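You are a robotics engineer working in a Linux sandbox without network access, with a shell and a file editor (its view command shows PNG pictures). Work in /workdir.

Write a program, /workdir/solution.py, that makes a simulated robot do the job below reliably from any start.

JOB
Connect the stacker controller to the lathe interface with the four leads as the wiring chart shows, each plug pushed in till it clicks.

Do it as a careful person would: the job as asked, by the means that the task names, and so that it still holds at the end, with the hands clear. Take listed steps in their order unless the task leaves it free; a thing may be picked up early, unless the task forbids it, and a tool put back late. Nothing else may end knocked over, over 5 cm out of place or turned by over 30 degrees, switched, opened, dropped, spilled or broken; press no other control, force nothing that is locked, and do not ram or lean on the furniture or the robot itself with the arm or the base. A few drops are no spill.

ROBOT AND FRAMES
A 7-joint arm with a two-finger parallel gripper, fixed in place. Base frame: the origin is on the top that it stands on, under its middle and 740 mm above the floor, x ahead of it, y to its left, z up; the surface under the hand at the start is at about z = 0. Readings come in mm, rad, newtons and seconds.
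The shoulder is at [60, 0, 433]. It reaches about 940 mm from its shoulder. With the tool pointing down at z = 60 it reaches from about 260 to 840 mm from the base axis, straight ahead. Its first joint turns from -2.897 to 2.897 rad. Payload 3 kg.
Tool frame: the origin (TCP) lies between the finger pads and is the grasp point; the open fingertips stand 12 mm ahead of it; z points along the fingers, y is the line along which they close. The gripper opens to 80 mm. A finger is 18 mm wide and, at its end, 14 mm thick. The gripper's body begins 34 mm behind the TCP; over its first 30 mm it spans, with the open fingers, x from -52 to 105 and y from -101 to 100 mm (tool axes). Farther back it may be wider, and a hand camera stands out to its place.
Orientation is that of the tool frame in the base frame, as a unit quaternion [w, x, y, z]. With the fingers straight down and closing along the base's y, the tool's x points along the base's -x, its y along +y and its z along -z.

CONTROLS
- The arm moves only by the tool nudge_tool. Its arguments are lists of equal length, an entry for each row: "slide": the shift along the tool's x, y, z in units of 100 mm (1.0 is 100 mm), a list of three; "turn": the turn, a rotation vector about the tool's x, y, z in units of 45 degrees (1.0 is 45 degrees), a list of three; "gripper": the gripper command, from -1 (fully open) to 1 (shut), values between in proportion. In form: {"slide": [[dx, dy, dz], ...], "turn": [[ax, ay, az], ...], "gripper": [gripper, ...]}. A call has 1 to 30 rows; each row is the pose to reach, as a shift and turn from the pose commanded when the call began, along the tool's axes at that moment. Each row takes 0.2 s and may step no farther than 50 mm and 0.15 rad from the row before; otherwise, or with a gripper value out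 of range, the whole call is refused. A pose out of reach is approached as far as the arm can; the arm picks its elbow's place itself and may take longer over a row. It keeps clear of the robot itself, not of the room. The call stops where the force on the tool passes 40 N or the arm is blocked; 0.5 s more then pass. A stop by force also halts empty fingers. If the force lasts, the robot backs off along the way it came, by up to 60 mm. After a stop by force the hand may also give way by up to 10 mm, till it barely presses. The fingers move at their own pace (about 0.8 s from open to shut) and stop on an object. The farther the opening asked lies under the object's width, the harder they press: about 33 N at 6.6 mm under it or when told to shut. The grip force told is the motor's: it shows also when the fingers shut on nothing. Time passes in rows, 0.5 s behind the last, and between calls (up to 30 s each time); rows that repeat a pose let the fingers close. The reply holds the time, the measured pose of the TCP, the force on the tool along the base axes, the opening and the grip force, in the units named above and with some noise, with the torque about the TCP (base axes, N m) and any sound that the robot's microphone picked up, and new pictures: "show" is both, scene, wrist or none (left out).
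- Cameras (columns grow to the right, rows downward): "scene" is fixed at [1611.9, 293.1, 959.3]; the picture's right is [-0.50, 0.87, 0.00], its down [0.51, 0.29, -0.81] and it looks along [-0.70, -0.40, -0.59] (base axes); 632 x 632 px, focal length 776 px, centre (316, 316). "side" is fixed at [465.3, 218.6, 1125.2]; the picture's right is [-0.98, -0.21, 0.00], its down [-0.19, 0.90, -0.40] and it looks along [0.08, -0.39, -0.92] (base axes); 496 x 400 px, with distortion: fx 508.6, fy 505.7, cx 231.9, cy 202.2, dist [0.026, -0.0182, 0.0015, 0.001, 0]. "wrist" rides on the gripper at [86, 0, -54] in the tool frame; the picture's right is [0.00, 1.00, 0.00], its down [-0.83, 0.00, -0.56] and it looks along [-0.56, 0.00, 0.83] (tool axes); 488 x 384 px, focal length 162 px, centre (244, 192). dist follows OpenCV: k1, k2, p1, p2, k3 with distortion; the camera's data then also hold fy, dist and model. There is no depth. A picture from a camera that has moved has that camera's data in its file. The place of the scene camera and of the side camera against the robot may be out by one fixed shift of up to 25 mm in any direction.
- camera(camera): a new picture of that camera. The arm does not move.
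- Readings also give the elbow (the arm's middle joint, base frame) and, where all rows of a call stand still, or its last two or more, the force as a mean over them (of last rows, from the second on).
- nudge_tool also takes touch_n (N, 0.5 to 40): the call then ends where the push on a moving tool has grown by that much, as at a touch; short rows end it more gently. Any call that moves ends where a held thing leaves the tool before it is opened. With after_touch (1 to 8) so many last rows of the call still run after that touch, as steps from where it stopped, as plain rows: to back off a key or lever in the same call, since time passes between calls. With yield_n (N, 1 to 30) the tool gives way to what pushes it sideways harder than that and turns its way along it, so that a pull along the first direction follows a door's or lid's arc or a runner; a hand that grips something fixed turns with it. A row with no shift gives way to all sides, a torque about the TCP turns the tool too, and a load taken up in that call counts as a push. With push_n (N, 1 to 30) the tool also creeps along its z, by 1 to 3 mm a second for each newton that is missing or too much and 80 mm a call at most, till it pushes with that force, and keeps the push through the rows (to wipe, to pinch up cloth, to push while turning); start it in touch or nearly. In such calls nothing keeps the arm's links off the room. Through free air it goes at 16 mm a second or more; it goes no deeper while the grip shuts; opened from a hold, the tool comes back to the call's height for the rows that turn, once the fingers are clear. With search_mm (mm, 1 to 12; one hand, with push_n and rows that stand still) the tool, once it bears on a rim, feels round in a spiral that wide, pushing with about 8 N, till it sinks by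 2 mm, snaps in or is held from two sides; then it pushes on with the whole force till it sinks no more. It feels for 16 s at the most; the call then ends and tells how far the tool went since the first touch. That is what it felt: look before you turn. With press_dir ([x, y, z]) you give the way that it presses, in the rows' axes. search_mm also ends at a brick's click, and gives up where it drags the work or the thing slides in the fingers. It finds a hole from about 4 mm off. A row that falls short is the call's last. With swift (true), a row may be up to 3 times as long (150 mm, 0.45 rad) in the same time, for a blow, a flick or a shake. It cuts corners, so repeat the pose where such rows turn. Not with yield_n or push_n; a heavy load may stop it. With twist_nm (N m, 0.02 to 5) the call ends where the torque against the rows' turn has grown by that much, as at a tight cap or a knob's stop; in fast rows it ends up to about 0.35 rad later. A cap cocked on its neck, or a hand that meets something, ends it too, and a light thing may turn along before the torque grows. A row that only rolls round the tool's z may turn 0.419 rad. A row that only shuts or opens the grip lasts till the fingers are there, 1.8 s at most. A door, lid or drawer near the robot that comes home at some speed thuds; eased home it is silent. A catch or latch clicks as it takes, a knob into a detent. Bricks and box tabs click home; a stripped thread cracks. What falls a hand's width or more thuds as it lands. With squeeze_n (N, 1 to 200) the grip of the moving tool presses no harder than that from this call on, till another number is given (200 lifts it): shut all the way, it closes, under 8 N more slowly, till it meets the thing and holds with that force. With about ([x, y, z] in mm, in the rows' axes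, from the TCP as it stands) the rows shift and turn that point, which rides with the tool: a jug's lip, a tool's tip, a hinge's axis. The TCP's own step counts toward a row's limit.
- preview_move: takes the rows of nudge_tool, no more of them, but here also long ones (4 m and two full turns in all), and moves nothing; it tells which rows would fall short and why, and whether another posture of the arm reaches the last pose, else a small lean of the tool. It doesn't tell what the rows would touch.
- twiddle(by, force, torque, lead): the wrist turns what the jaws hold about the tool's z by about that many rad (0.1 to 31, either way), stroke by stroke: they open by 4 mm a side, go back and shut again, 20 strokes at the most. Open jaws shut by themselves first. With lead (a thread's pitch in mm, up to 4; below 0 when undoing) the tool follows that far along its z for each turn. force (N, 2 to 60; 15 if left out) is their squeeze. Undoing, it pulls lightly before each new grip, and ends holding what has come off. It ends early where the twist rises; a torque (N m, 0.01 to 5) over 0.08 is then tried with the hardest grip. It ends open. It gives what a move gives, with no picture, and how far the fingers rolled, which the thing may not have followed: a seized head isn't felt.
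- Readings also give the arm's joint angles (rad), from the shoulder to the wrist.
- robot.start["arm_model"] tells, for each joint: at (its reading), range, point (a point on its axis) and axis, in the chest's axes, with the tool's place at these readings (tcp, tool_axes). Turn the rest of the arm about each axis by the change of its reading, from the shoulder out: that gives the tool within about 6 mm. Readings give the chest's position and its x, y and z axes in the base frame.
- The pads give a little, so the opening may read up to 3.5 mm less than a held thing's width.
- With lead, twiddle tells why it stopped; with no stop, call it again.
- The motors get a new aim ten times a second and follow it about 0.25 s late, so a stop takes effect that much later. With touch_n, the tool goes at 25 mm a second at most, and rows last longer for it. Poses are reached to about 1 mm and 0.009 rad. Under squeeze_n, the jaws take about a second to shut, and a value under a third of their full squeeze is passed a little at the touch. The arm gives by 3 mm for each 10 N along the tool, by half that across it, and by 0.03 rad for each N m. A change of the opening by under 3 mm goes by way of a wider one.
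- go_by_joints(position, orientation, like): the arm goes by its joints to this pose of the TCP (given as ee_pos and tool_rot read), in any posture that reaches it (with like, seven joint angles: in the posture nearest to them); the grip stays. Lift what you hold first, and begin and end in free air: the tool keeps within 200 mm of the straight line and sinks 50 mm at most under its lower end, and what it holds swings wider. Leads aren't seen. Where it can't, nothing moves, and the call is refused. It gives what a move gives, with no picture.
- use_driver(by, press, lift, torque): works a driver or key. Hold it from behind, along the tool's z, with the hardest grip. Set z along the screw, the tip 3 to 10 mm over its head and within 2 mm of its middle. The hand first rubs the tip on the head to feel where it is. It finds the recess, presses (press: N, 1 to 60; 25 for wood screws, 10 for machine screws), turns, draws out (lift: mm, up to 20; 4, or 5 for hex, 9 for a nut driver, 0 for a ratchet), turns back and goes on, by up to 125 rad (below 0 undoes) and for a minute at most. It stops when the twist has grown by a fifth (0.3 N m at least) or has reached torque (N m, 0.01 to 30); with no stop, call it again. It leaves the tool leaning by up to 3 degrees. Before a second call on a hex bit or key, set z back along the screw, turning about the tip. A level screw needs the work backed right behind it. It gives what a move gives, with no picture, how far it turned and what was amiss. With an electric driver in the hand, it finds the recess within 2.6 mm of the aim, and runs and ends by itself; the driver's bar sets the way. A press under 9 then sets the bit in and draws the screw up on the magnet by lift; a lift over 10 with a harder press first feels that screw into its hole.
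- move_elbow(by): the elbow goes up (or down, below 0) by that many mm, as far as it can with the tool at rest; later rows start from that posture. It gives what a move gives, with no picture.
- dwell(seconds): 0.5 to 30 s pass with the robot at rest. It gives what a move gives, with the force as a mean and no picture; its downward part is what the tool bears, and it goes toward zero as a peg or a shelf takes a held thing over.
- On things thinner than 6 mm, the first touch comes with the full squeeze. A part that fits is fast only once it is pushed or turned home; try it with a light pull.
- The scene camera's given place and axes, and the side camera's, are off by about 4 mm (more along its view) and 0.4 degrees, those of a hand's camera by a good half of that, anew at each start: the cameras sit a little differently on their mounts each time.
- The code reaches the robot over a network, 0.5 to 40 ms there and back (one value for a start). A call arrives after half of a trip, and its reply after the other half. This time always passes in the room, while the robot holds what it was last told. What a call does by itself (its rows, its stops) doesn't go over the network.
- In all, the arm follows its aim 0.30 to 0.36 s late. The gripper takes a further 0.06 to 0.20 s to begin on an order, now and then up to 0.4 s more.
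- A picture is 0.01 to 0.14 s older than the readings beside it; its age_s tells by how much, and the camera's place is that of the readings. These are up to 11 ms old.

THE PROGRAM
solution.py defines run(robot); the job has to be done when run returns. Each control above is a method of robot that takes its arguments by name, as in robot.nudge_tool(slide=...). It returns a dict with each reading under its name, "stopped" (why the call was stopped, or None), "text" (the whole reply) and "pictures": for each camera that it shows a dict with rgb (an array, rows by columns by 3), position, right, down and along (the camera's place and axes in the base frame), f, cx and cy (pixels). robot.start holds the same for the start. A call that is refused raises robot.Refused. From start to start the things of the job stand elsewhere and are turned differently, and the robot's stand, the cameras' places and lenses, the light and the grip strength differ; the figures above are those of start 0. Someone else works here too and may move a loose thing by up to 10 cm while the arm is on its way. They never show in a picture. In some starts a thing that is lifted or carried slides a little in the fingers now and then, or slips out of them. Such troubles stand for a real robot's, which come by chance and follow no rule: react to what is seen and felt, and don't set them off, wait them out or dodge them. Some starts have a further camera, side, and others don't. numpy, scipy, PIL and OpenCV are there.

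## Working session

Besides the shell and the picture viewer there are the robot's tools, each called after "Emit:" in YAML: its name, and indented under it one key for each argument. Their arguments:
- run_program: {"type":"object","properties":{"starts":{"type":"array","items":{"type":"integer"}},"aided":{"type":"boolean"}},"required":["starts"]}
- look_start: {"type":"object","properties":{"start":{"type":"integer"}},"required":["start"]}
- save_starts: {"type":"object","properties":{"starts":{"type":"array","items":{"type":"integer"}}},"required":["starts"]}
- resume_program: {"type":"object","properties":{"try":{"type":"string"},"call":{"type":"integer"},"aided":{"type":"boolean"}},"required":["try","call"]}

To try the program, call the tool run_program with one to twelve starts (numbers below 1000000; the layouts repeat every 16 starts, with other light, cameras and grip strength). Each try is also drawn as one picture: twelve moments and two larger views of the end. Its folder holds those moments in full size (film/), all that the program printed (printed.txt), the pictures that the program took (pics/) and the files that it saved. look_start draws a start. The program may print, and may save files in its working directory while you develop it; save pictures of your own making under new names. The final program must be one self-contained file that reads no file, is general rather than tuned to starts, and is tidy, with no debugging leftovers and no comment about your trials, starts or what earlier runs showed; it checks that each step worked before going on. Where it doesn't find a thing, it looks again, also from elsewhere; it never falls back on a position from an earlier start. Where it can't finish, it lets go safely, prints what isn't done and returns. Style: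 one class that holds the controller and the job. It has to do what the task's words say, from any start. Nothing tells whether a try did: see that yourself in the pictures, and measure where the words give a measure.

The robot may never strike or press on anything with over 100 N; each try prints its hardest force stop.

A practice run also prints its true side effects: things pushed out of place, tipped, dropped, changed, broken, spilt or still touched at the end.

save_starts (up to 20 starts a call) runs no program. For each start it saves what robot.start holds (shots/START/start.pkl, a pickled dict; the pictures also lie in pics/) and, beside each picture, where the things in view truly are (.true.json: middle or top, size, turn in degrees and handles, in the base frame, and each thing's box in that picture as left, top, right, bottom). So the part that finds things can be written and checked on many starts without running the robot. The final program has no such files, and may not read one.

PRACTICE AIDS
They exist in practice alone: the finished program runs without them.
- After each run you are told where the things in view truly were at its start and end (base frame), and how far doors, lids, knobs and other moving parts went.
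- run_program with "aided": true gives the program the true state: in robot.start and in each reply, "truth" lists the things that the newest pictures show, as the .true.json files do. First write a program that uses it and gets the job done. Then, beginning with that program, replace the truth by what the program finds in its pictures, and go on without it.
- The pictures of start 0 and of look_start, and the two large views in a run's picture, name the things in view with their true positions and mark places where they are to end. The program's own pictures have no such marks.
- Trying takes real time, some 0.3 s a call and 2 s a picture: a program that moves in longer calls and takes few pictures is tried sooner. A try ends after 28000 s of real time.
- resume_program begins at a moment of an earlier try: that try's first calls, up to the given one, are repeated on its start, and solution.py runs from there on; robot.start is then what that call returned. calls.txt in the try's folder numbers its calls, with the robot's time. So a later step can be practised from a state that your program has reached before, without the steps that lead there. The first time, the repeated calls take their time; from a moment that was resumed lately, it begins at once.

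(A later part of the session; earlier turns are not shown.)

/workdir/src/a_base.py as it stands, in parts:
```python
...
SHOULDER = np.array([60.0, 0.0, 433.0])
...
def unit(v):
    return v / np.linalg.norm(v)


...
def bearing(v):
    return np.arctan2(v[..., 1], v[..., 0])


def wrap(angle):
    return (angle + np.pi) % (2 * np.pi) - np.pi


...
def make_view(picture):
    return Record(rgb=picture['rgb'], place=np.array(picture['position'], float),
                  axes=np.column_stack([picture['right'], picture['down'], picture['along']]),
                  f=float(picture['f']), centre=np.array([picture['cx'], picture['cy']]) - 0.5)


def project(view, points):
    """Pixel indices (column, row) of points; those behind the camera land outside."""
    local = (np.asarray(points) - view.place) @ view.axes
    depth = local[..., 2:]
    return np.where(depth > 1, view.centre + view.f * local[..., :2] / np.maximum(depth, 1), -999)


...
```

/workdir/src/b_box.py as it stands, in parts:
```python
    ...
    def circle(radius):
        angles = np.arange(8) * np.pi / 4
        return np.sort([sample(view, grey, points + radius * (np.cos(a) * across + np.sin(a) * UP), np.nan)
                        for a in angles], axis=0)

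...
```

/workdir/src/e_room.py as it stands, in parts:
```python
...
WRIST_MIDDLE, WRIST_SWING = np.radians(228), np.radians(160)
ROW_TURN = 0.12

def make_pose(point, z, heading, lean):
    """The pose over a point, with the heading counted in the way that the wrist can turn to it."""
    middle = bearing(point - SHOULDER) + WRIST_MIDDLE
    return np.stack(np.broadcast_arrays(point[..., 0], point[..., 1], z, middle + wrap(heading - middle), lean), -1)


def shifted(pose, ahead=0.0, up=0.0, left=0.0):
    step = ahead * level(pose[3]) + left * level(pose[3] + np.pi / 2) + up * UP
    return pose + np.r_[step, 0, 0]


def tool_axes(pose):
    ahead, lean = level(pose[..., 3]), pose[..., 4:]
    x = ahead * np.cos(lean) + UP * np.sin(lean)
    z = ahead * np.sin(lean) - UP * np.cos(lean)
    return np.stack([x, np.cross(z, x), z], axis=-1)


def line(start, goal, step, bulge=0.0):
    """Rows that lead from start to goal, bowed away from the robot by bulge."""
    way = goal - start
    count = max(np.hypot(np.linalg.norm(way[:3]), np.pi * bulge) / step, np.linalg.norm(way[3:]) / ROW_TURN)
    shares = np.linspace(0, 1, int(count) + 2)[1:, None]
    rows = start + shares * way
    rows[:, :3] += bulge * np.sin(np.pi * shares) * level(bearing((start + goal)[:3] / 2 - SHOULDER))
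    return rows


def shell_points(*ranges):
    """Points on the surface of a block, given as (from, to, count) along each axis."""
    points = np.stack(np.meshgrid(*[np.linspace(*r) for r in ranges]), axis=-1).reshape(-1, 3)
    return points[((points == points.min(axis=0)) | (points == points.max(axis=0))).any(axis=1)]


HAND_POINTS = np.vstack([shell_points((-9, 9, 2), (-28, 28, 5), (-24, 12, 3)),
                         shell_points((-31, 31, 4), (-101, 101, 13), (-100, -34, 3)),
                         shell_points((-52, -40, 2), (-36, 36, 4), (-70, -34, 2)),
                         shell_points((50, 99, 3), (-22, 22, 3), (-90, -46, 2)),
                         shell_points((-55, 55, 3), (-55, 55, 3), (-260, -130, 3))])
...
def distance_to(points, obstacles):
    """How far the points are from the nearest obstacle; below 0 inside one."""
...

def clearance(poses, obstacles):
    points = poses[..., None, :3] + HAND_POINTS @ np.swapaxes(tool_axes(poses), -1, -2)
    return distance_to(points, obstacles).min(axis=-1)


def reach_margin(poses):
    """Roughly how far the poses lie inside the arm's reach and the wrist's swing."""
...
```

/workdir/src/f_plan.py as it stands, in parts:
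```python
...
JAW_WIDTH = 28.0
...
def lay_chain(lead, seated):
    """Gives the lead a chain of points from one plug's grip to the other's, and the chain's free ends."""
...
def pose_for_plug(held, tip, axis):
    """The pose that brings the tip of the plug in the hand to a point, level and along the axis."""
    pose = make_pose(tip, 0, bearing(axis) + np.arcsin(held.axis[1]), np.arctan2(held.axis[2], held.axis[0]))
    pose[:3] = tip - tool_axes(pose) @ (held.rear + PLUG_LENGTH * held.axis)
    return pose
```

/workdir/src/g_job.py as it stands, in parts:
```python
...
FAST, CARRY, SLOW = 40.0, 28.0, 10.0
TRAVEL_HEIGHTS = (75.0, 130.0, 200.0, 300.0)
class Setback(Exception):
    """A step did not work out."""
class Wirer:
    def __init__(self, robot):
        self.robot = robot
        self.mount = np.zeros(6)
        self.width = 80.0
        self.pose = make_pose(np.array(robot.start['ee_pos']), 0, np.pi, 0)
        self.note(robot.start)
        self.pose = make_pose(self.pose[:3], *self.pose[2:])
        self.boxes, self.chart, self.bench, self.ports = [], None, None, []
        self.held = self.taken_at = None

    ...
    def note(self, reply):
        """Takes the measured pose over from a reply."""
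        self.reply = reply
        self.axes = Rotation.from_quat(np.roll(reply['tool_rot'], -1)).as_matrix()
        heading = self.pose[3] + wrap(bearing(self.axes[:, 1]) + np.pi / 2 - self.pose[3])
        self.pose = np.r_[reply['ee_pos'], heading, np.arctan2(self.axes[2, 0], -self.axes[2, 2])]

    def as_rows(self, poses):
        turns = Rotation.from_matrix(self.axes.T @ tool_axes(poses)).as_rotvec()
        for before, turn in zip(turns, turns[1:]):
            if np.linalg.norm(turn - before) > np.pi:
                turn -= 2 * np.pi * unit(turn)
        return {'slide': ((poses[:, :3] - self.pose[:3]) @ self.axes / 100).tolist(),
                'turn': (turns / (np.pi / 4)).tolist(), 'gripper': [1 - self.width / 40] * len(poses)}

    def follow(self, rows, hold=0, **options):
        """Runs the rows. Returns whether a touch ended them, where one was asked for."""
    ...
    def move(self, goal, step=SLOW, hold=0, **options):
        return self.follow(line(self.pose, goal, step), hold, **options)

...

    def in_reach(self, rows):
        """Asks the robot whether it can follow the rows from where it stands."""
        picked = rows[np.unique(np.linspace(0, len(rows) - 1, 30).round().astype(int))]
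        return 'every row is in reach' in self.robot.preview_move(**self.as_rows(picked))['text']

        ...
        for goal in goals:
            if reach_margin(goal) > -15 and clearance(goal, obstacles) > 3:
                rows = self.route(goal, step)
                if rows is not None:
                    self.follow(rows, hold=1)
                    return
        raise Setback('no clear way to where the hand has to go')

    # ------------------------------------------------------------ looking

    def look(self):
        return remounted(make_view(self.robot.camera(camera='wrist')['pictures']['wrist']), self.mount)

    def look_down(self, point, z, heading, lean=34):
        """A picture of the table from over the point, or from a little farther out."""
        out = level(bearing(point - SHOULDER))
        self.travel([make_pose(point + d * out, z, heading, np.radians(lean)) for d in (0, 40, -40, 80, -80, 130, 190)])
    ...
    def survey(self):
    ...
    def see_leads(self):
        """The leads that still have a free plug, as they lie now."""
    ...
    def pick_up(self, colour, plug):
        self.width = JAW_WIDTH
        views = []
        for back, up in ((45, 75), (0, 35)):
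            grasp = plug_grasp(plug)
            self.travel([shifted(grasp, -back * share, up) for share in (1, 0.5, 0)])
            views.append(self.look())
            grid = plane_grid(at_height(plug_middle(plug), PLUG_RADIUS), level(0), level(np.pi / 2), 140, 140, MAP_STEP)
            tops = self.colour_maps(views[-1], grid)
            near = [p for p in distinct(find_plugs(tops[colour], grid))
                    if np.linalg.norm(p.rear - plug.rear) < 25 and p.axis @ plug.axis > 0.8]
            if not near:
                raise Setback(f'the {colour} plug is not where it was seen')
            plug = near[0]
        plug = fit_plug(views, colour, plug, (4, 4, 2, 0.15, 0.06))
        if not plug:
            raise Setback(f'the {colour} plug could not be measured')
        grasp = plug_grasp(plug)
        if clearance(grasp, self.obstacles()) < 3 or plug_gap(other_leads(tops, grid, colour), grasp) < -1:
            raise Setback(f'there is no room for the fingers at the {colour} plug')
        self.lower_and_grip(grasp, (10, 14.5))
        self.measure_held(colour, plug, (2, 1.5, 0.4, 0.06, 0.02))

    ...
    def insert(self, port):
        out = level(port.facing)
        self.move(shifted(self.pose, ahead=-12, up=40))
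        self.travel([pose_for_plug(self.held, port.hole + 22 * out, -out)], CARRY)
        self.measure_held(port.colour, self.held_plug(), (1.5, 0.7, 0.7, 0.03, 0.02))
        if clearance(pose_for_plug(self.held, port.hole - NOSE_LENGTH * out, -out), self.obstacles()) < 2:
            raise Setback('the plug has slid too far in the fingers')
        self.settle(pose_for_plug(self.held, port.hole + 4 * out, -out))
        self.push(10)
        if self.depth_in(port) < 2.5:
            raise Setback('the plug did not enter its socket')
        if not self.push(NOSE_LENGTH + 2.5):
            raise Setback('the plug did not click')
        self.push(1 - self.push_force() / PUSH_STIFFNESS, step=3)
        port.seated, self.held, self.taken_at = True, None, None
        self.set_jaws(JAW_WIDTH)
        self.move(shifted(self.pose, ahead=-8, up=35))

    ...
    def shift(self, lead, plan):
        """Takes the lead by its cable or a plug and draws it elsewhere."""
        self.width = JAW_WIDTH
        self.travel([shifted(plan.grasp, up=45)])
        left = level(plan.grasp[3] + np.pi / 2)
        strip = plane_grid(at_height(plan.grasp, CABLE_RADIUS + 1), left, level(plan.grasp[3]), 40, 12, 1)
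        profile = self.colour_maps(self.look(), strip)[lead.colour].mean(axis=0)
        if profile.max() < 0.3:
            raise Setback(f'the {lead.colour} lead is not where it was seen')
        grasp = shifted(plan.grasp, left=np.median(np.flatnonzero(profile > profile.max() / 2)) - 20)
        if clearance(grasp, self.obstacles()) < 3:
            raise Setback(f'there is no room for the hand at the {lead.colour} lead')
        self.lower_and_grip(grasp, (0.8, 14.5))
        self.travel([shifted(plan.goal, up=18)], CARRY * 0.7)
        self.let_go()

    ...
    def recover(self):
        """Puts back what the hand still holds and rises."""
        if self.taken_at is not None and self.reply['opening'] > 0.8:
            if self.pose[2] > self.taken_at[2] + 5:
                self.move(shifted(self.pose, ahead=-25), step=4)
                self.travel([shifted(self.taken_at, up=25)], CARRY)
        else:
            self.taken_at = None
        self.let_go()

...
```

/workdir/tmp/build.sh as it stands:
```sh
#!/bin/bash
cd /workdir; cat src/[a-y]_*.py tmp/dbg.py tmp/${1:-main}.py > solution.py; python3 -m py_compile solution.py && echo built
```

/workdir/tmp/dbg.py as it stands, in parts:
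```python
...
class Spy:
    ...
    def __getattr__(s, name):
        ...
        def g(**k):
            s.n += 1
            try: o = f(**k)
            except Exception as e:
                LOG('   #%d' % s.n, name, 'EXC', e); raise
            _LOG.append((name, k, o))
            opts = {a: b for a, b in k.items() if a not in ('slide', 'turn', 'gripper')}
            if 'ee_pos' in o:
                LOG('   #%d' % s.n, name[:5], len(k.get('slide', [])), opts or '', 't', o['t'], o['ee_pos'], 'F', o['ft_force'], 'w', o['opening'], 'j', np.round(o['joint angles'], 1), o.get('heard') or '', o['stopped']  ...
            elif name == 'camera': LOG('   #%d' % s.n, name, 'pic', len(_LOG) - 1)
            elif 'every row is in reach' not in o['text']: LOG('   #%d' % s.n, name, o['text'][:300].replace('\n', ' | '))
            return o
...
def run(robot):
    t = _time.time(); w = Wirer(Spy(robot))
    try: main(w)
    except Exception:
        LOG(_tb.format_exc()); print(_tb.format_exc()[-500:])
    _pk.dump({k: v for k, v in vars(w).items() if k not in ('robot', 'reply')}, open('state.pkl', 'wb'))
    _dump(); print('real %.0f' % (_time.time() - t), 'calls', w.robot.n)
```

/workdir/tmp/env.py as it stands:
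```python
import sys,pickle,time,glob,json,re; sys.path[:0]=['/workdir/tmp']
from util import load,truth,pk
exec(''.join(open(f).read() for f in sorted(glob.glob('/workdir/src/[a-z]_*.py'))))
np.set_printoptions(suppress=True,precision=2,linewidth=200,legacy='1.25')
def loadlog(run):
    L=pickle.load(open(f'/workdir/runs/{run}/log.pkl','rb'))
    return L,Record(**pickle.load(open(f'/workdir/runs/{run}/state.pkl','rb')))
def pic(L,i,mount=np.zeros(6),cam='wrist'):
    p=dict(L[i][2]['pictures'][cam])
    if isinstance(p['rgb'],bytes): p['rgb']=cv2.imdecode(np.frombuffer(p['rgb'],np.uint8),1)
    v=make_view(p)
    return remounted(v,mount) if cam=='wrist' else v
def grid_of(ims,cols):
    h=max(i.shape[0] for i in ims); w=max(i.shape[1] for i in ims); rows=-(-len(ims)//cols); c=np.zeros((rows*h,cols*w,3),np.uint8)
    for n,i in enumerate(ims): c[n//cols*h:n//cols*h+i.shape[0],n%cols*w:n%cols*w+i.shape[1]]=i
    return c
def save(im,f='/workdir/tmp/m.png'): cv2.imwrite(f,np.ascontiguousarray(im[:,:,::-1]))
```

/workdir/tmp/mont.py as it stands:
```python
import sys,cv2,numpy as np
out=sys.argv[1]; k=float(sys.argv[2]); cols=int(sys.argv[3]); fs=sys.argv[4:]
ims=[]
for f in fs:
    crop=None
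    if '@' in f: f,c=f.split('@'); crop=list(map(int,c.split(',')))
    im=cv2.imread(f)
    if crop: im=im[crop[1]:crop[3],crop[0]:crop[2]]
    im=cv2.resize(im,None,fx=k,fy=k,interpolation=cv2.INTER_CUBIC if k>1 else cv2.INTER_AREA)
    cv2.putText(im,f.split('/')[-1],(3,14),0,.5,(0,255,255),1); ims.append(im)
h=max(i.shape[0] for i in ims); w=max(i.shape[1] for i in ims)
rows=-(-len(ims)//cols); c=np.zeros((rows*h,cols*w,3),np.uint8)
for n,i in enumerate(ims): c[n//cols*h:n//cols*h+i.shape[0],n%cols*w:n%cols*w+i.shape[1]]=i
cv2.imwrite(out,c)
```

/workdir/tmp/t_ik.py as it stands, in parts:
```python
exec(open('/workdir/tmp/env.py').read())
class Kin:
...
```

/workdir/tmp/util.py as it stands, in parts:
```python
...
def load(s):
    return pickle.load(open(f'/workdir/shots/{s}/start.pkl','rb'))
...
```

```bash
cd /workdir && cat > src/e_sarm.py <<'EOF'


# ---------------------------------------------------------------- the arm's postures

def arm_of(start):
    """The arm's joint axes and tool, in the base frame, at the readings of the start."""
    model, chest, origin = start['arm_model'], np.array(start['chest axes']), np.array(start['chest position'])
    axes = np.array(model['axis']) @ chest
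    return Record(at=np.array(model['at']), limits=np.transpose(model['range']),
                  points=np.array(model['point']) @ chest + origin, axes=axes / np.linalg.norm(axes, axis=1)[:, None],
                  tcp=model['tcp'] @ chest + origin, tool=(model['tool_axes'] @ chest).T)


def forward(arm, joints):
    """The tool's place, its axes and the Jacobian (in m and rad) at these joint angles."""
    turn, shift, points, axes = np.eye(3), np.zeros(3), [], []
    for point, axis, own in zip(arm.points, arm.axes, Rotation.from_rotvec(arm.axes * (joints - arm.at)[:, None]).as_matrix()):
        points.append(turn @ point + shift)
        axes.append(turn @ axis)
        turn = turn @ own
        shift = points[-1] - turn @ point
    place = turn @ arm.tcp + shift
    return place, turn @ arm.tool, np.vstack([np.cross(axes, place - points).T / 1000, np.transpose(axes)])


def step_toward(arm, joints, pose, count, weights=1.0):
    """Least-motion steps of the joints toward the pose. Also tells whether they get there."""
    axes = tool_axes(pose)
    for _ in range(count):
        place, tool, jacobian = forward(arm, joints)
        miss = np.r_[(pose[:3] - place) / 1000, Rotation.from_matrix(axes @ tool.T).as_rotvec()]
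        jacobian = jacobian * weights
        step = jacobian.T @ np.linalg.solve(jacobian @ jacobian.T + 1e-5 * np.eye(6), miss)
        joints = joints + step / max(1, np.abs(step).max() / 0.4)
        if np.abs(step).max() < 0.02:
            return joints, True
    return joints, False


def ease_along(arm, joints, rows):
    """How far the joints stay from their ends, from sudden swings and from a flat elbow along the rows."""
    ease = 1.0
    for row in rows:
        before, (joints, arrived) = joints, step_toward(arm, joints, row, 5)
        ease = min(ease, *(joints - arm.limits[0]), *(arm.limits[1] - joints), joints[3] - 0.5,
                   0.45 - np.abs(joints - before).max(), 1.1 - abs(joints[2]), 1 if arrived else -1)
        if ease < 0:
            break
    return ease


def best_posture(arm, rows):
    """The joint angles at the first row from which all the rows are easiest to follow, or None."""
    azimuth, best = bearing(rows[0, :3] - SHOULDER), (0, None)
    for swivel in (0.3, 0.0, 0.6, -0.3, -0.6):
        for roll in (0.0, -1.5, 1.5):
            seed = [azimuth - 0.6 * swivel, 0.5, swivel, 2.2, roll, 0.7, np.pi + azimuth - rows[0, 3] - 0.8 * roll]
            joints, arrived = step_toward(arm, np.array(seed), rows[0], 25, np.arange(7) != 2)
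            ease = ease_along(arm, joints, rows) if arrived else 0
            if ease > 0.17:
                return joints
            best = max(best, (ease, joints), key=lambda option: option[0])
    return best[1] if best[0] > 0.02 else None
EOF
python3 - <<'EOF'
s=open('/workdir/src/e_room.py').read()
s=s.replace('''def clearance(poses, obstacles):
    points = poses[..., None, :3] + HAND_POINTS @ np.swapaxes(tool_axes(poses), -1, -2)
    return distance_to(points, obstacles).min(axis=-1)
''','''def hand_clearance(places, axes, obstacles):
    return distance_to(places[..., None, :] + HAND_POINTS @ np.swapaxes(axes, -1, -2), obstacles).min(axis=-1)


def clearance(poses, obstacles):
    return hand_clearance(poses[..., :3], tool_axes(poses), obstacles)
''').replace('''def tool_axes(pose):''','''def raised(pose, z):
    return np.r_[pose[:2], max(pose[2], z), pose[3:]]


def tool_axes(pose):''')
open('/workdir/src/e_room.py','w').write(s)
s=open('/workdir/src/g_job.py').read()
a=s.index('    def in_reach(self'); b=s.index('    # ------------------------------------------------------------ looking')
s=s[:a]+'''    def routes(self, start, goal, step):
        """Ways from start to goal, up, across and down, that are clear of everything."""
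        obstacles = self.obstacles()
        needed = min(clearance(np.array([start, goal]), obstacles).min() - 2, 8)
        for height in TRAVEL_HEIGHTS:
            for bulge in (0, 70):
                across = line(raised(start, height), raised(goal, height), step, bulge)
                rows = np.vstack([line(start, raised(start, height), step / 2), across,
                                  line(raised(goal, height), goal, step / 2)])
                if clearance(across, obstacles).min() > 15 and clearance(rows, obstacles).min() > needed:
                    yield rows

    def glide(self, goal, step=FAST, then=()):
        """Goes to the goal in rows if the arm's posture suits them and the rows that are to follow."""
        for rows in self.routes(self.pose, goal, step):
            if ease_along(self.arm, self.joints, [*rows, *then]) > (0.1 if self.taken_at is None else 0.0):
                self.follow(rows, hold=1)
                return True
        return False

    def swing(self, goal, then=()):
        """Goes over the goal by the joints, into a posture that suits the rows to follow, and down to it."""
        obstacles = self.obstacles()
        for height in (160, 240, 320):
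            over, rise = raised(goal, height), line(self.pose, raised(self.pose, height), FAST / 2)
            descent = line(over, goal, FAST / 2)
            posture = best_posture(self.arm, np.array([over, *descent, *then]))
            if posture is None or ease_along(self.arm, self.joints, rise) < 0:
                continue
            joints = step_toward(self.arm, self.joints, rise[-1], 20)[0]
            path = [forward(self.arm, q) for q in np.linspace(joints, posture, 20)]
            if (min(hand_clearance(place, axes, obstacles) for place, axes, _ in path) > 25
                    and min(place[2] for place, _, _ in path) > height - 45 and clearance(descent, obstacles).min() > 3):
                self.follow(rise)
                turn = np.roll(Rotation.from_matrix(tool_axes(over)).as_quat(), 1)
                try:
                    reply = self.robot.go_by_joints(position=over[:3].tolist(), orientation=turn.tolist(), like=posture.tolist())
                except self.robot.Refused:
                    continue
                self.note(reply)
                if reply['stopped']:
                    raise Setback(f"the arm was stopped: {reply['stopped']}")
                self.move(goal, FAST / 2, hold=1)
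                return True
        return False

    def travel(self, goals, then=()):
        """Takes the empty hand to the first of the goals that is clear and in reach."""
        obstacles = self.obstacles()
        for goal in goals:
            if reach_margin(goal) > -20 and clearance(goal, obstacles) > 3:
                if self.glide(goal, FAST, then) or self.swing(goal, then):
                    return
        raise Setback('no clear way to where the hand has to go')

    def carry(self, goal):
        if not self.glide(goal, CARRY):
            raise Setback('no clear way to carry the lead')

'''+s[b:]
s=s.replace('''        self.mount = np.zeros(6)
''','''        self.arm = arm_of(robot.start)
        self.mount = np.zeros(6)
''').replace('''        self.pose = make_pose(np.array(robot.start['ee_pos']), 0, np.pi, 0)
        self.note(robot.start)
        self.pose = make_pose(self.pose[:3], *self.pose[2:])
''','''        self.note(robot.start)
''').replace('''        heading = self.pose[3] + wrap(bearing(self.axes[:, 1]) + np.pi / 2 - self.pose[3])
        self.pose = np.r_[reply['ee_pos'], heading, np.arctan2(self.axes[2, 0], -self.axes[2, 2])]
''','''        self.joints, place = np.array(reply['joint angles']), np.array(reply['ee_pos'])
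        self.pose = make_pose(place, place[2], bearing(self.axes[:, 1]) + np.pi / 2, np.arctan2(self.axes[2, 0], -self.axes[2, 2]))
''').replace('''        for before, turn in zip(turns, turns[1:]):
            if np.linalg.norm(turn - before) > np.pi:
                turn -= 2 * np.pi * unit(turn)
''','')
s=s.replace("self.travel([pose_for_plug(self.held, port.hole + 22 * out, -out)], CARRY)","self.carry(pose_for_plug(self.held, port.hole + 22 * out, -out))").replace("self.travel([shifted(plan.goal, up=18)], CARRY * 0.7)","self.carry(shifted(plan.goal, up=18))").replace("self.travel([shifted(self.taken_at, up=25)], CARRY)","self.carry(shifted(self.taken_at, up=25))")
open('/workdir/src/g_job.py','w').write(s)
EOF
cat > tmp/main_survey.py <<'EOF'
def main(w):
    w.survey()
    w.leads=w.see_leads()
    for l in w.leads:
        lay_chain(l,[]); del l.top,l.grid,l.others
    print([(p.colour[0],p.side[0],round((p.hole-w.bench.middle)@w.bench.along)) for p in w.ports]==[('y','s',210),('y','l',-110),('b','s',160),('b','l',-210),('r','s',110),('r','l',-60),('g','s',60),('g','l',-160)],[len(l.plugs) for l in w.leads])
EOF
tmp/build.sh main_survey
```

```text
built
```

Emit:
run_program:
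  starts: [0,1,2,3,4,5,6,7]

```text
start 0: the program ran to its end; ended at 24 s after 10 calls; force stops 1, the hardest at 42 N; side effects: none; picture: runs/010_start0/film.png
truly, at the start (base frame, mm): yellow lead middle [552.0, -181.0, 3.0]; yellow plug middle [830.0, -125.0, 7.0], turned -86.0 degrees; yellow plug middle [271.0, -225.0, 7.0], turned -80.0 degrees; blue lead middle [540.0, -150.0, 5.0]; blue plug middle [818.0, -208.0, 7.0], turned -95.0 degrees; blue plug middle [260.0, -97.0, 7.0], turned -96.0 degrees; red lead middle [399.0, -288.0, 3.0]; red plug middle [682.0, -309.0, 7.0], turned -93.0 degrees; red plug middle [115.0, -266.0, 7.0], turned -93.0 degrees; green lead middle [432.0, -138.0, 3.0]; green plug middle [712.0, -127.0, 7.0], turned -95.0 degrees; green plug middle [151.0, -136.0, 7.0], turned -101.0 degrees
truly, at the end (base frame, mm): yellow lead middle [552.0, -181.0, 3.0]; yellow plug middle [830.0, -125.0, 7.0], turned -86.0 degrees; yellow plug middle [271.0, -225.0, 7.0], turned -80.0 degrees; blue lead middle [540.0, -150.0, 5.0]; blue plug middle [818.0, -208.0, 7.0], turned -95.0 degrees; blue plug middle [260.0, -97.0, 7.0], turned -96.0 degrees; red lead middle [399.0, -288.0, 3.0]; red plug middle [682.0, -309.0, 7.0], turned -93.0 degrees; red plug middle [115.0, -266.0, 7.0], turned -93.0 degrees; green lead middle [432.0, -138.0, 3.0]; green plug middle [712.0, -127.0, 7.0], turned -95.0 degrees; green plug middle [151.0, -136.0, 7.0], turned -101.0 degrees; wiring chart middle [921.0, -515.0, 133.0], turned 174.0 degrees
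de(goal, FAST, then) or self.swing(goal, then):
       ~~~~~~~~~~^^^^^^^^^^^^^^^^^^
  File "solution.py", line 879, in glide
    self.follow(rows, hold=1)
    ~~~~~~~~~~~^^^^^^^^^^^^^^
  File "solution.py", line 831, in follow
    raise Setback(f"the arm fell short: {self.reply['stopped'] or 'out of reach'}")
<run_path>.Setback: the arm fell short: stopped in row 16: the force on the tool passed its limit at 42 N (the readings are from after the stop); the commanded pose is now the measured one

real 14 calls 10

start 1: the program ran to its end; ended at 43 s after 20 calls; force stops 0; side effects: none; picture: runs/010_start1/film.png
truly, at the start (base frame, mm): yellow lead middle [337.0, 304.0, 3.0]; yellow plug middle [364.0, 586.0, 7.0], turned -4.0 degrees; yellow plug middle [311.0, 23.0, 7.0], turned 0.0 degrees; blue lead middle [197.0, 308.0, 4.0]; blue plug middle [164.0, 556.0, 7.0], turned 153.0 degrees; blue plug middle [266.0, 53.0, 7.0], turned -10.0 degrees; red lead middle [300.0, 409.0, 4.0]; red plug middle [268.0, 690.0, 7.0], turned 8.0 degrees; red plug middle [339.0, 128.0, 7.0], turned -2.0 degrees; green lead middle [202.0, 327.0, 3.0]; green plug middle [202.0, 611.0, 7.0], turned 0.0 degrees; green plug middle [192.0, 44.0, 7.0], turned -1.0 degrees
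truly, at the end (base frame, mm): yellow lead middle [337.0, 304.0, 3.0]; yellow plug middle [364.0, 586.0, 7.0], turned -4.0 degrees; blue lead middle [197.0, 308.0, 4.0]; blue plug middle [164.0, 556.0, 7.0], turned 153.0 degrees; red lead middle [300.0, 409.0, 4.0]; red plug middle [268.0, 690.0, 7.0], turned 8.0 degrees; red plug middle [339.0, 128.0, 7.0], turned -2.0 degrees; green lead middle [202.0, 327.0, 3.0]; green plug middle [202.0, 611.0, 7.0], turned 0.0 degrees; green plug middle [192.0, 44.0, 7.0], turned -1.0 degrees; wiring chart middle [541.0, 886.0, 133.0], turned -99.0 degrees
tion.py", line 827, in follow
    self.note(self.robot.nudge_tool(**self.as_rows(part), **options))
              ~~~~~~~~~~~~~~~~~~~~~^^^^^^^^^^^^^^^^^^^^^^^^^^^^^^^^^
  File "solution.py", line 1222, in g
    try: o = f(**k)
             ~^^^^^
           ~~~~~~~~~~~~^^
Refused: row 10 steps farther than a row can; nothing moved

real 22 calls 20

start 2: the program ran to its end; ended at 43 s after 20 calls; force stops 0; side effects: none; picture: runs/010_start2/film.png
truly, at the start (base frame, mm): yellow lead middle [401.0, -244.0, 3.0]; yellow plug middle [686.0, -233.0, 7.0], turned -86.0 degrees; yellow plug middle [117.0, -255.0, 7.0], turned -86.0 degrees; blue lead middle [361.0, -168.0, 3.0]; blue plug middle [644.0, -153.0, 7.0], turned -78.0 degrees; blue plug middle [78.0, -165.0, 7.0], turned -89.0 degrees; red lead middle [342.0, -344.0, 3.0]; red plug middle [626.0, -356.0, 7.0], turned -92.0 degrees; red plug middle [57.0, -331.0, 7.0], turned -91.0 degrees; green lead middle [385.0, -205.0, 7.0]; green plug middle [650.0, -114.0, 7.0], turned 116.0 degrees; green plug middle [108.0, -212.0, 7.0], turned -104.0 degrees
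truly, at the end (base frame, mm): yellow lead middle [401.0, -244.0, 3.0]; yellow plug middle [686.0, -233.0, 7.0], turned -86.0 degrees; yellow plug middle [117.0, -255.0, 7.0], turned -86.0 degrees; blue lead middle [361.0, -168.0, 3.0]; blue plug middle [644.0, -153.0, 7.0], turned -78.0 degrees; blue plug middle [78.0, -165.0, 7.0], turned -89.0 degrees; red lead middle [342.0, -344.0, 3.0]; red plug middle [626.0, -356.0, 7.0], turned -92.0 degrees; red plug middle [57.0, -331.0, 7.0], turned -91.0 degrees; green lead middle [385.0, -205.0, 7.0]; green plug middle [650.0, -114.0, 7.0], turned 116.0 degrees; green plug middle [108.0, -212.0, 7.0], turned -104.0 degrees
True [2, 2, 2, 2]
real 24 calls 20

start 3: the program ran to its end; ended at 45 s after 22 calls; force stops 0; side effects: none; picture: runs/010_start3/film.png
truly, at the start (base frame, mm): yellow lead middle [455.0, -315.0, 3.0]; yellow plug middle [739.0, -304.0, 7.0], turned -87.0 degrees; yellow plug middle [171.0, -326.0, 7.0], turned -86.0 degrees; blue lead middle [515.0, -64.0, 3.0]; blue plug middle [799.0, -54.0, 7.0], turned -87.0 degrees; blue plug middle [230.0, -74.0, 7.0], turned -87.0 degrees; red lead middle [322.0, -304.0, 3.0]; red plug middle [606.0, -292.0, 7.0], turned -87.0 degrees; red plug middle [37.0, -316.0, 7.0], turned -86.0 degrees; green lead middle [449.0, -153.0, 3.0]; green plug middle [732.0, -122.0, 7.0], turned -82.0 degrees; green plug middle [166.0, -185.0, 7.0], turned -83.0 degrees
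truly, at the end (base frame, mm): yellow lead middle [455.0, -315.0, 3.0]; yellow plug middle [739.0, -304.0, 7.0], turned -87.0 degrees; yellow plug middle [171.0, -326.0, 7.0], turned -86.0 degrees; blue lead middle [515.0, -64.0, 3.0]; blue plug middle [799.0, -54.0, 7.0], turned -87.0 degrees; blue plug middle [230.0, -74.0, 7.0], turned -87.0 degrees; red lead middle [322.0, -304.0, 3.0]; red plug middle [606.0, -292.0, 7.0], turned -87.0 degrees; red plug middle [37.0, -316.0, 7.0], turned -86.0 degrees; green lead middle [449.0, -153.0, 3.0]; green plug middle [732.0, -122.0, 7.0], turned -82.0 degrees; green plug middle [166.0, -185.0, 7.0], turned -83.0 degrees
True [2, 2, 2, 2]
real 23 calls 22

start 4: the program ran to its end; ended at 42 s after 20 calls; force stops 0; side effects: none; picture: runs/010_start4/film.png
truly, at the start (base frame, mm): yellow lead middle [434.0, -309.0, 4.0]; yellow plug middle [712.0, -327.0, 7.0], turned -83.0 degrees; yellow plug middle [155.0, -275.0, 7.0], turned -88.0 degrees; blue lead middle [405.0, -129.0, 3.0]; blue plug middle [689.0, -108.0, 7.0], turned -85.0 degrees; blue plug middle [121.0, -150.0, 7.0], turned -85.0 degrees; red lead middle [408.0, -286.0, 3.0]; red plug middle [683.0, -247.0, 7.0], turned -92.0 degrees; red plug middle [135.0, -332.0, 7.0], turned -94.0 degrees; green lead middle [283.0, -181.0, 3.0]; green plug middle [562.0, -127.0, 7.0], turned -66.0 degrees; green plug middle [4.0, -236.0, 7.0], turned -78.0 degrees
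truly, at the end (base frame, mm): yellow lead middle [434.0, -309.0, 4.0]; yellow plug middle [712.0, -327.0, 7.0], turned -83.0 degrees; yellow plug middle [155.0, -275.0, 7.0], turned -88.0 degrees; blue lead middle [405.0, -129.0, 3.0]; blue plug middle [689.0, -108.0, 7.0], turned -85.0 degrees; blue plug middle [121.0, -150.0, 7.0], turned -85.0 degrees; red lead middle [408.0, -286.0, 3.0]; red plug middle [683.0, -247.0, 7.0], turned -92.0 degrees; red plug middle [135.0, -332.0, 7.0], turned -94.0 degrees; green lead middle [283.0, -181.0, 3.0]; green plug middle [562.0, -127.0, 7.0], turned -66.0 degrees; green plug middle [4.0, -236.0, 7.0], turned -78.0 degrees
True [2, 2, 2, 2]
real 26 calls 20

start 5: the program ran to its end; ended at 44 s after 22 calls; force stops 0; side effects: none; picture: runs/010_start5/film.png
truly, at the start (base frame, mm): yellow lead middle [350.0, -206.0, 3.0]; yellow plug middle [634.0, -190.0, 7.0], turned -86.0 degrees; yellow plug middle [66.0, -221.0, 7.0], turned -85.0 degrees; blue lead middle [572.0, -9.0, 3.0]; blue plug middle [855.0, 20.0, 7.0], turned -83.0 degrees; blue plug middle [289.0, -39.0, 7.0], turned -83.0 degrees; red lead middle [552.0, -238.0, 3.0]; red plug middle [836.0, -234.0, 7.0], turned -88.0 degrees; red plug middle [267.0, -242.0, 7.0], turned -88.0 degrees; green lead middle [554.0, -109.0, 3.0]; green plug middle [837.0, -82.0, 7.0], turned -83.0 degrees; green plug middle [270.0, -137.0, 7.0], turned -83.0 degrees
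truly, at the end (base frame, mm): yellow lead middle [350.0, -206.0, 3.0]; yellow plug middle [634.0, -190.0, 7.0], turned -86.0 degrees; yellow plug middle [66.0, -221.0, 7.0], turned -85.0 degrees; blue lead middle [572.0, -9.0, 3.0]; blue plug middle [855.0, 20.0, 7.0], turned -83.0 degrees; blue plug middle [289.0, -39.0, 7.0], turned -83.0 degrees; red lead middle [552.0, -238.0, 3.0]; red plug middle [836.0, -234.0, 7.0], turned -88.0 degrees; red plug middle [267.0, -242.0, 7.0], turned -88.0 degrees; green lead middle [554.0, -109.0, 3.0]; green plug middle [837.0, -82.0, 7.0], turned -83.0 degrees; green plug middle [270.0, -137.0, 7.0], turned -83.0 degrees
True [2, 2, 2, 2]
real 24 calls 22

start 6: the program ran to its end; ended at 44 s after 22 calls; force stops 0; side effects: none; picture: runs/010_start6/film.png
truly, at the start (base frame, mm): yellow lead middle [569.0, -138.0, 3.0]; yellow plug middle [842.0, -194.0, 7.0], turned -95.0 degrees; yellow plug middle [294.0, -98.0, 7.0], turned -84.0 degrees; blue lead middle [458.0, 39.0, 3.0]; blue plug middle [743.0, 41.0, 7.0], turned -89.0 degrees; blue plug middle [174.0, 37.0, 7.0], turned -89.0 degrees; red lead middle [415.0, -152.0, 4.0]; red plug middle [698.0, -123.0, 7.0], turned -93.0 degrees; red plug middle [131.0, -171.0, 7.0], turned -82.0 degrees; green lead middle [472.0, -49.0, 3.0]; green plug middle [756.0, -56.0, 7.0], turned -90.0 degrees; green plug middle [187.0, -44.0, 7.0], turned -90.0 degrees
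truly, at the end (base frame, mm): yellow lead middle [569.0, -138.0, 3.0]; yellow plug middle [842.0, -194.0, 7.0], turned -95.0 degrees; yellow plug middle [294.0, -98.0, 7.0], turned -84.0 degrees; blue lead middle [458.0, 39.0, 3.0]; blue plug middle [743.0, 41.0, 7.0], turned -89.0 degrees; blue plug middle [174.0, 37.0, 7.0], turned -89.0 degrees; red lead middle [415.0, -152.0, 4.0]; red plug middle [698.0, -123.0, 7.0], turned -93.0 degrees; red plug middle [131.0, -171.0, 7.0], turned -82.0 degrees; green lead middle [472.0, -49.0, 3.0]; green plug middle [756.0, -56.0, 7.0], turned -90.0 degrees; green plug middle [187.0, -44.0, 7.0], turned -90.0 degrees
True [2, 2, 2, 2]
real 28 calls 22

start 7: the program ran to its end; ended at 24 s after 15 calls; force stops 1, the hardest at 43 N; side effects: none; picture: runs/010_start7/film.png
truly, at the start (base frame, mm): yellow lead middle [444.0, -225.0, 3.0]; yellow plug middle [729.0, -221.0, 7.0], turned -88.0 degrees; yellow plug middle [160.0, -228.0, 7.0], turned -88.0 degrees; blue lead middle [525.0, 11.0, 3.0]; blue plug middle [805.0, -37.0, 7.0], turned -99.0 degrees; blue plug middle [244.0, 59.0, 7.0], turned -99.0 degrees; red lead middle [508.0, -106.0, 3.0]; red plug middle [792.0, -120.0, 7.0], turned -92.0 degrees; red plug middle [224.0, -91.0, 7.0], turned -92.0 degrees; green lead middle [336.0, -144.0, 3.0]; green plug middle [621.0, -133.0, 7.0], turned -86.0 degrees; green plug middle [52.0, -156.0, 7.0], turned -87.0 degrees
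truly, at the end (base frame, mm): yellow lead middle [444.0, -225.0, 3.0]; yellow plug middle [729.0, -221.0, 7.0], turned -88.0 degrees; yellow plug middle [160.0, -228.0, 7.0], turned -88.0 degrees; blue lead middle [525.0, 11.0, 3.0]; blue plug middle [805.0, -37.0, 7.0], turned -99.0 degrees; blue plug middle [244.0, 59.0, 7.0], turned -99.0 degrees; red lead middle [508.0, -106.0, 3.0]; red plug middle [792.0, -120.0, 7.0], turned -92.0 degrees; red plug middle [224.0, -91.0, 7.0], turned -92.0 degrees; green lead middle [336.0, -144.0, 3.0]; green plug middle [621.0, -133.0, 7.0], turned -86.0 degrees; green plug middle [52.0, -156.0, 7.0], turned -87.0 degrees; wiring chart middle [896.0, -423.0, 133.0], turned -170.0 degrees
de(goal, FAST, then) or self.swing(goal, then):
       ~~~~~~~~~~^^^^^^^^^^^^^^^^^^
  File "solution.py", line 879, in glide
    self.follow(rows, hold=1)
    ~~~~~~~~~~~^^^^^^^^^^^^^^
  File "solution.py", line 831, in follow
    raise Setback(f"the arm fell short: {self.reply['stopped'] or 'out of reach'}")
<run_path>.Setback: the arm fell short: stopped in row 16: the force on the tool passed its limit at 43 N (the readings are from after the stop); the commanded pose is now the measured one

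real 16 calls 15
```

```bash
cd /workdir && for s in 0 7 1; do grep -v "^  \+\(File\|[a-z~^]\)" runs/010_start$s/log.txt | cut -c1-260 | tail -9; echo; done; ls runs/010_start0/film; python3 tmp/mont.py tmp/m.png 0.75 3 $(ls runs/010_start0/film/* | tail -5 | head -3) $(ls runs/010_start7/film/* | tail -5| head -3)
```

```text
   #5 nudge 15  t 13.7 [480.0, -224.2, 163.2] F [0.9, -0.9, 0.6] w 79.8 j [-0.9  0.4  0.4  2.3 -0.4  0.8 -0.1]  
   #6 nudge 15  t 17.4 [314.3, -308.5, 128.6] F [0.7, 0.3, 0.5] w 79.8 j [-1.   0.3  0.1  2.7 -0.1  0.1  0.8]  
   #7 camera pic 7
   #8 nudge 10  t 20.0 [583.1, -311.5, 130.1] F [0.1, 0.7, -0.4] w 79.8 j [-0.7  0.7  0.1  2.  -0.1  0.5  1.1]  
   #9 camera pic 9
   #10 nudge 16  t 23.9 [640.9, -302.8, 112.6] F [0.5, 1.3, 1.0] w 79.5 j [-0.6  1.1  0.3  1.2 -0.5  1.3 -0.2]  stopped in row 16: the force on the tool passed its limit at 42 N (the readings are from after the stop); the commanded pose is now the measured one
Traceback (most recent call last):
<run_path>.Setback: the arm fell short: stopped in row 16: the force on the tool passed its limit at 42 N (the readings are from after the stop); the commanded pose is now the measured one


   #10 go_by 0 {'position': [268.5203073610105, -213.44828887110276, 160.0], 'orientation': [0.0, 0.709302078571211, 0.7049046469803981, 0.0], 'like': [-0.04453503738133093, 0.08225984919542735, -0.6, 2.990046452601205, 0.5082150721230013, 0.09555149655630299,
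   #11 nudge 3  t 17.6 [269.7, -212.3, 129.7] F [0.9, 0.1, 0.2] w 79.8 j [-0.4  0.2 -0.1  2.9  1.   0.   0. ]  
   #12 camera pic 12
   #13 nudge 10  t 20.2 [536.5, -214.3, 130.8] F [0.6, 1.0, -0.4] w 79.8 j [ 0.1  0.6 -0.4  2.3  0.6  0.4  0.7]  
   #14 camera pic 14
   #15 nudge 16  t 23.8 [597.8, -200.7, 112.6] F [-0.4, 0.3, 0.3] w 79.8 j [-0.1  0.8 -0.2  1.7  0.1  1.  -0.2]  stopped in row 16: the force on the tool passed its limit at 43 N (the readings are from after the stop); the commanded pose is now the measured on
Traceback (most recent call last):
<run_path>.Setback: the arm fell short: stopped in row 16: the force on the tool passed its limit at 43 N (the readings are from after the stop); the commanded pose is now the measured one


= find_chart {score=0.98 facing=2.99 foot=[454.1 900.9   0. ]} (1.1s)
= best_pairing [[1, 3, 0, 2], 4.26] (0.0s)
= best_pairing [[1, 3, 0, 2], 1.30] (0.0s)
= read_chart None (1.3s)
> see_leads []
   #20 nudge_tool EXC row 10 steps farther than a row can; nothing moved
Traceback (most recent call last):
Refused: row 10 steps farther than a row can; nothing moved


00_0s.png
01_0s.png
02_6s.png
03_6s.png
04_6s.png
05_14s.png
06_14s.png
07_20s.png
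08_20s.png
09_20s.png
10_24s.png
11_24s.png
```

View /workdir/tmp/m.png

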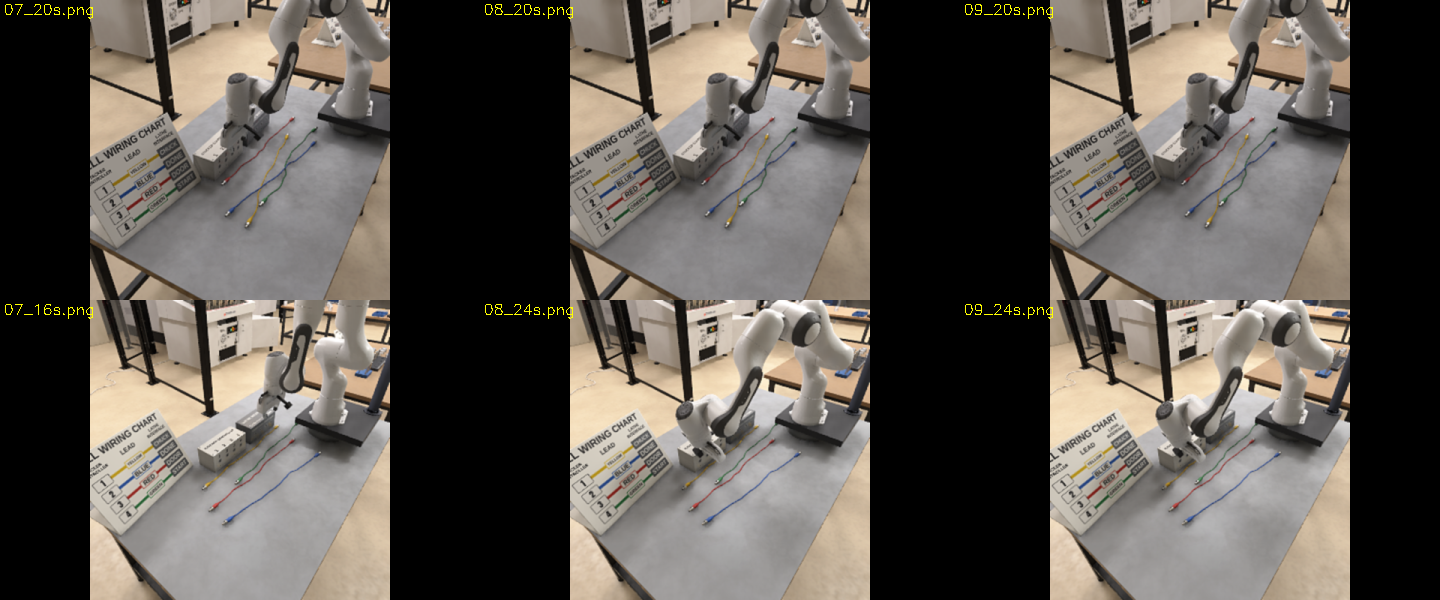

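```bash
cd /workdir && cat > tmp/t_hand.py <<'EOF'
exec(open('/workdir/tmp/env.py').read())
ims=[]
for s in range(16):
    st=load(s); v=make_view(st['pictures']['scene']); p=np.array(st['ee_pos']); R=Rotation.from_quat(np.roll(st['tool_rot'],-1)).as_matrix()
    c=project(v,p+R@[0,0,-60.]).astype(int)
    if c[1]<50 or len(ims)==8: continue
    k=3; M=np.float32([[k,0,-k*(c[0]-60)+1],[0,k,-k*(c[1]-55)+1]])
    im=cv2.warpAffine(v.rgb,M,(360,330),flags=cv2.INTER_CUBIC); im2=im.copy()
    for q in HAND_POINTS[HAND_POINTS[:,2]>-71]:
        u=(project(v,p+R@q)-[c[0]-60,c[1]-55])*k+1; cv2.circle(im2,tuple(u.astype(int)),1,(255,0,0),-1)
    d=unit(v.place-p)@R
    cv2.putText(im,f'{s} eye {np.round(d,2).tolist()}',(3,12),0,.42,(255,255,0),1)
    ims.append(im); 
    if len(ims) in (1,5): ims.append(im2)
save(grid_of(ims,4))
EOF
python3 tmp/t_hand.py
```

```text
(no output)
```

View /workdir/tmp/m.png

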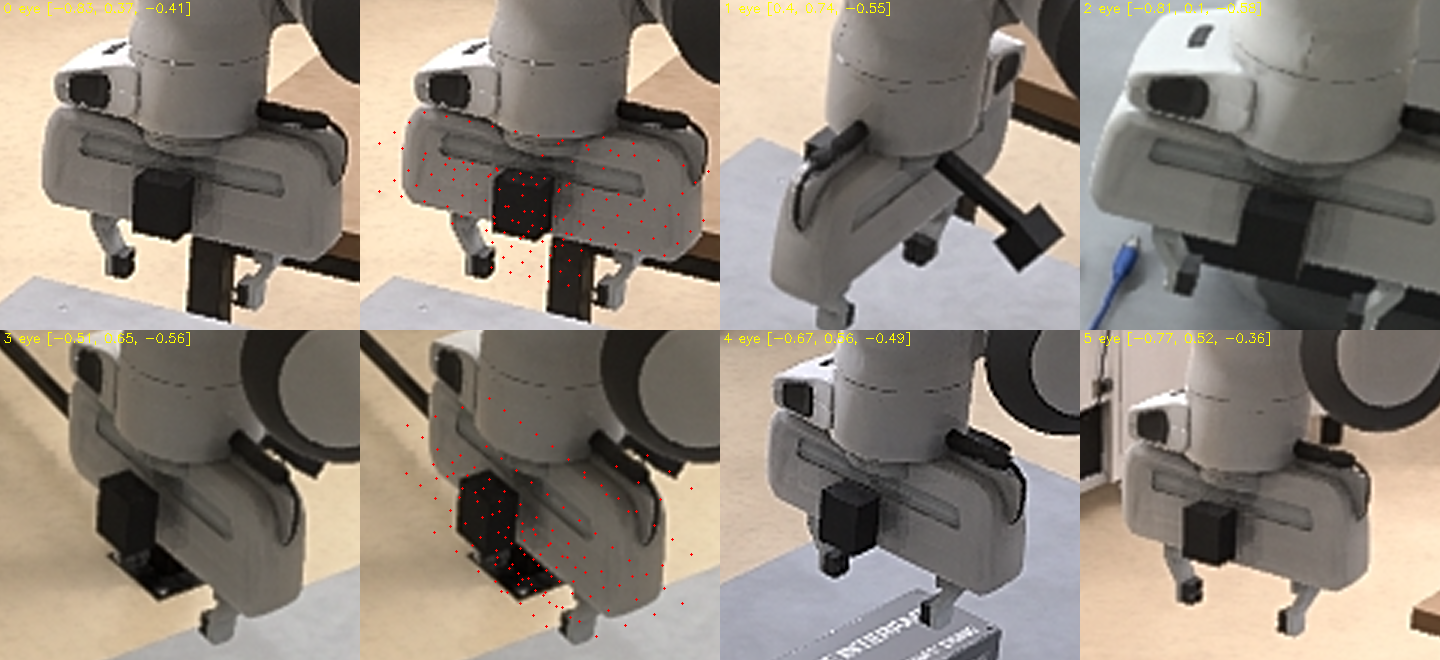

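```bash
cd /workdir && python3 - <<'EOF'
exec(open('/workdir/tmp/env.py').read())
for s in range(8):
    L,S=loadlog(f'010_start{s}'); prev=L[0][2]
    for n,k,o in L[1:]:
        if n=='go_by_joints': print(s,np.array(prev['joint angles']),'like',np.array(k['like']),'got',np.array(o['joint angles']),np.array(o['ee_pos'])-k['position'],round(o['t']-prev['t'],1),[x for x in o if x not in prev][:3])
        if 'ee_pos' in o: prev=o
s=open('/workdir/src/e_room.py').read()
s=s.replace("np.hypot(np.linalg.norm(way[:3]), np.pi * bulge) / step","(np.linalg.norm(way[:3]) + np.pi * bulge) / step").replace("ROW_TURN = 0.12","ROW_TURN = 0.11")
s=s.replace("shell_points((-52, -40, 2), (-36, 36, 4), (-70, -34, 2))","shell_points((-52, -40, 2), (-20, 20, 3), (-95, -45, 2))")
open('/workdir/src/e_room.py','w').write(s)
s=open('/workdir/src/g_job.py').read()
s=s.replace("self.width = 80.0","self.width = JAW_WIDTH")
open('/workdir/src/g_job.py','w').write(s)
s=open('/workdir/tmp/dbg.py').read()
s=s.replace("('slide', 'turn', 'gripper')}","('slide', 'turn', 'gripper', 'position', 'orientation')}\n            if 'like' in opts: opts['like'] = np.round(opts['like'], 1).tolist()")
s=s.replace("print(_tb.format_exc()[-500:])","print(_tb.format_exc()[-200:])").replace("o['stopped'] or '')","(o['stopped'] or '')[:70])")
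open('/workdir/tmp/dbg.py','w').write(s)
EOF
tmp/build.sh main_survey
```

```text
1 [ 1.61  0.21 -0.41  2.79 -1.78  0.74 -0.17] like [ 1.68  1.51 -0.6   0.57 -0.51  1.08 -1.36] got [ 1.65  1.52 -0.53  0.53 -0.58  1.11 -1.36] [-0.22  0.2   0.6 ] 4.5 []
3 [-0.47  0.33  0.4   2.27 -0.79  0.7  -1.01] like [ 0.2  -0.2  -0.6   2.93 -1.1   0.49 -0.95] got [ 0.17 -0.2  -0.56  2.93 -1.1   0.48 -0.95] [-0.12  0.11  0.2 ] 2.4 []
5 [-0.52  0.48  0.57  2.08 -0.86  0.85 -0.92] like [ 0.52 -0.21 -0.6   2.92 -0.95  0.59 -0.78] got [ 0.49 -0.21 -0.56  2.92 -0.94  0.58 -0.78] [-0.16  0.29 -0.2 ] 2.7 []
6 [ 0.14  0.42 -0.02  2.08 -0.51  0.75 -1.05] like [ 0.75 -0.32 -0.6   3.   -0.9   0.69 -0.6 ] got [ 0.76 -0.32 -0.61  3.   -0.9   0.7  -0.59] [-0.68  0.23 -0.1 ] 2.4 []
7 [-1.02  0.04 -0.01  2.35  0.    0.74 -1.03] like [ 0.53 -0.16 -0.6   2.97 -1.23  0.73 -0.47] got [ 0.49 -0.16 -0.55  2.97 -1.23  0.73 -0.47] [-0.08  0.35  0.5 ] 3.3 []
7 [ 0.49 -0.15 -0.56  2.97 -1.24  0.72 -0.46] like [-0.29  0.53  0.3   2.   -1.    0.94 -0.81] got [-0.27  0.53  0.29  2.   -0.99  0.94 -0.81] [-0.02  0.1  -0.4 ] 2.4 []
7 [-0.28  0.53  0.29  2.   -0.98  0.94 -0.82] like [-0.04  0.08 -0.6   2.99  0.51  0.1   0.43] got [-0.07  0.08 -0.58  2.99  0.53  0.09  0.41] [-0.12 -0.05  0.3 ] 2.8 []
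built
```

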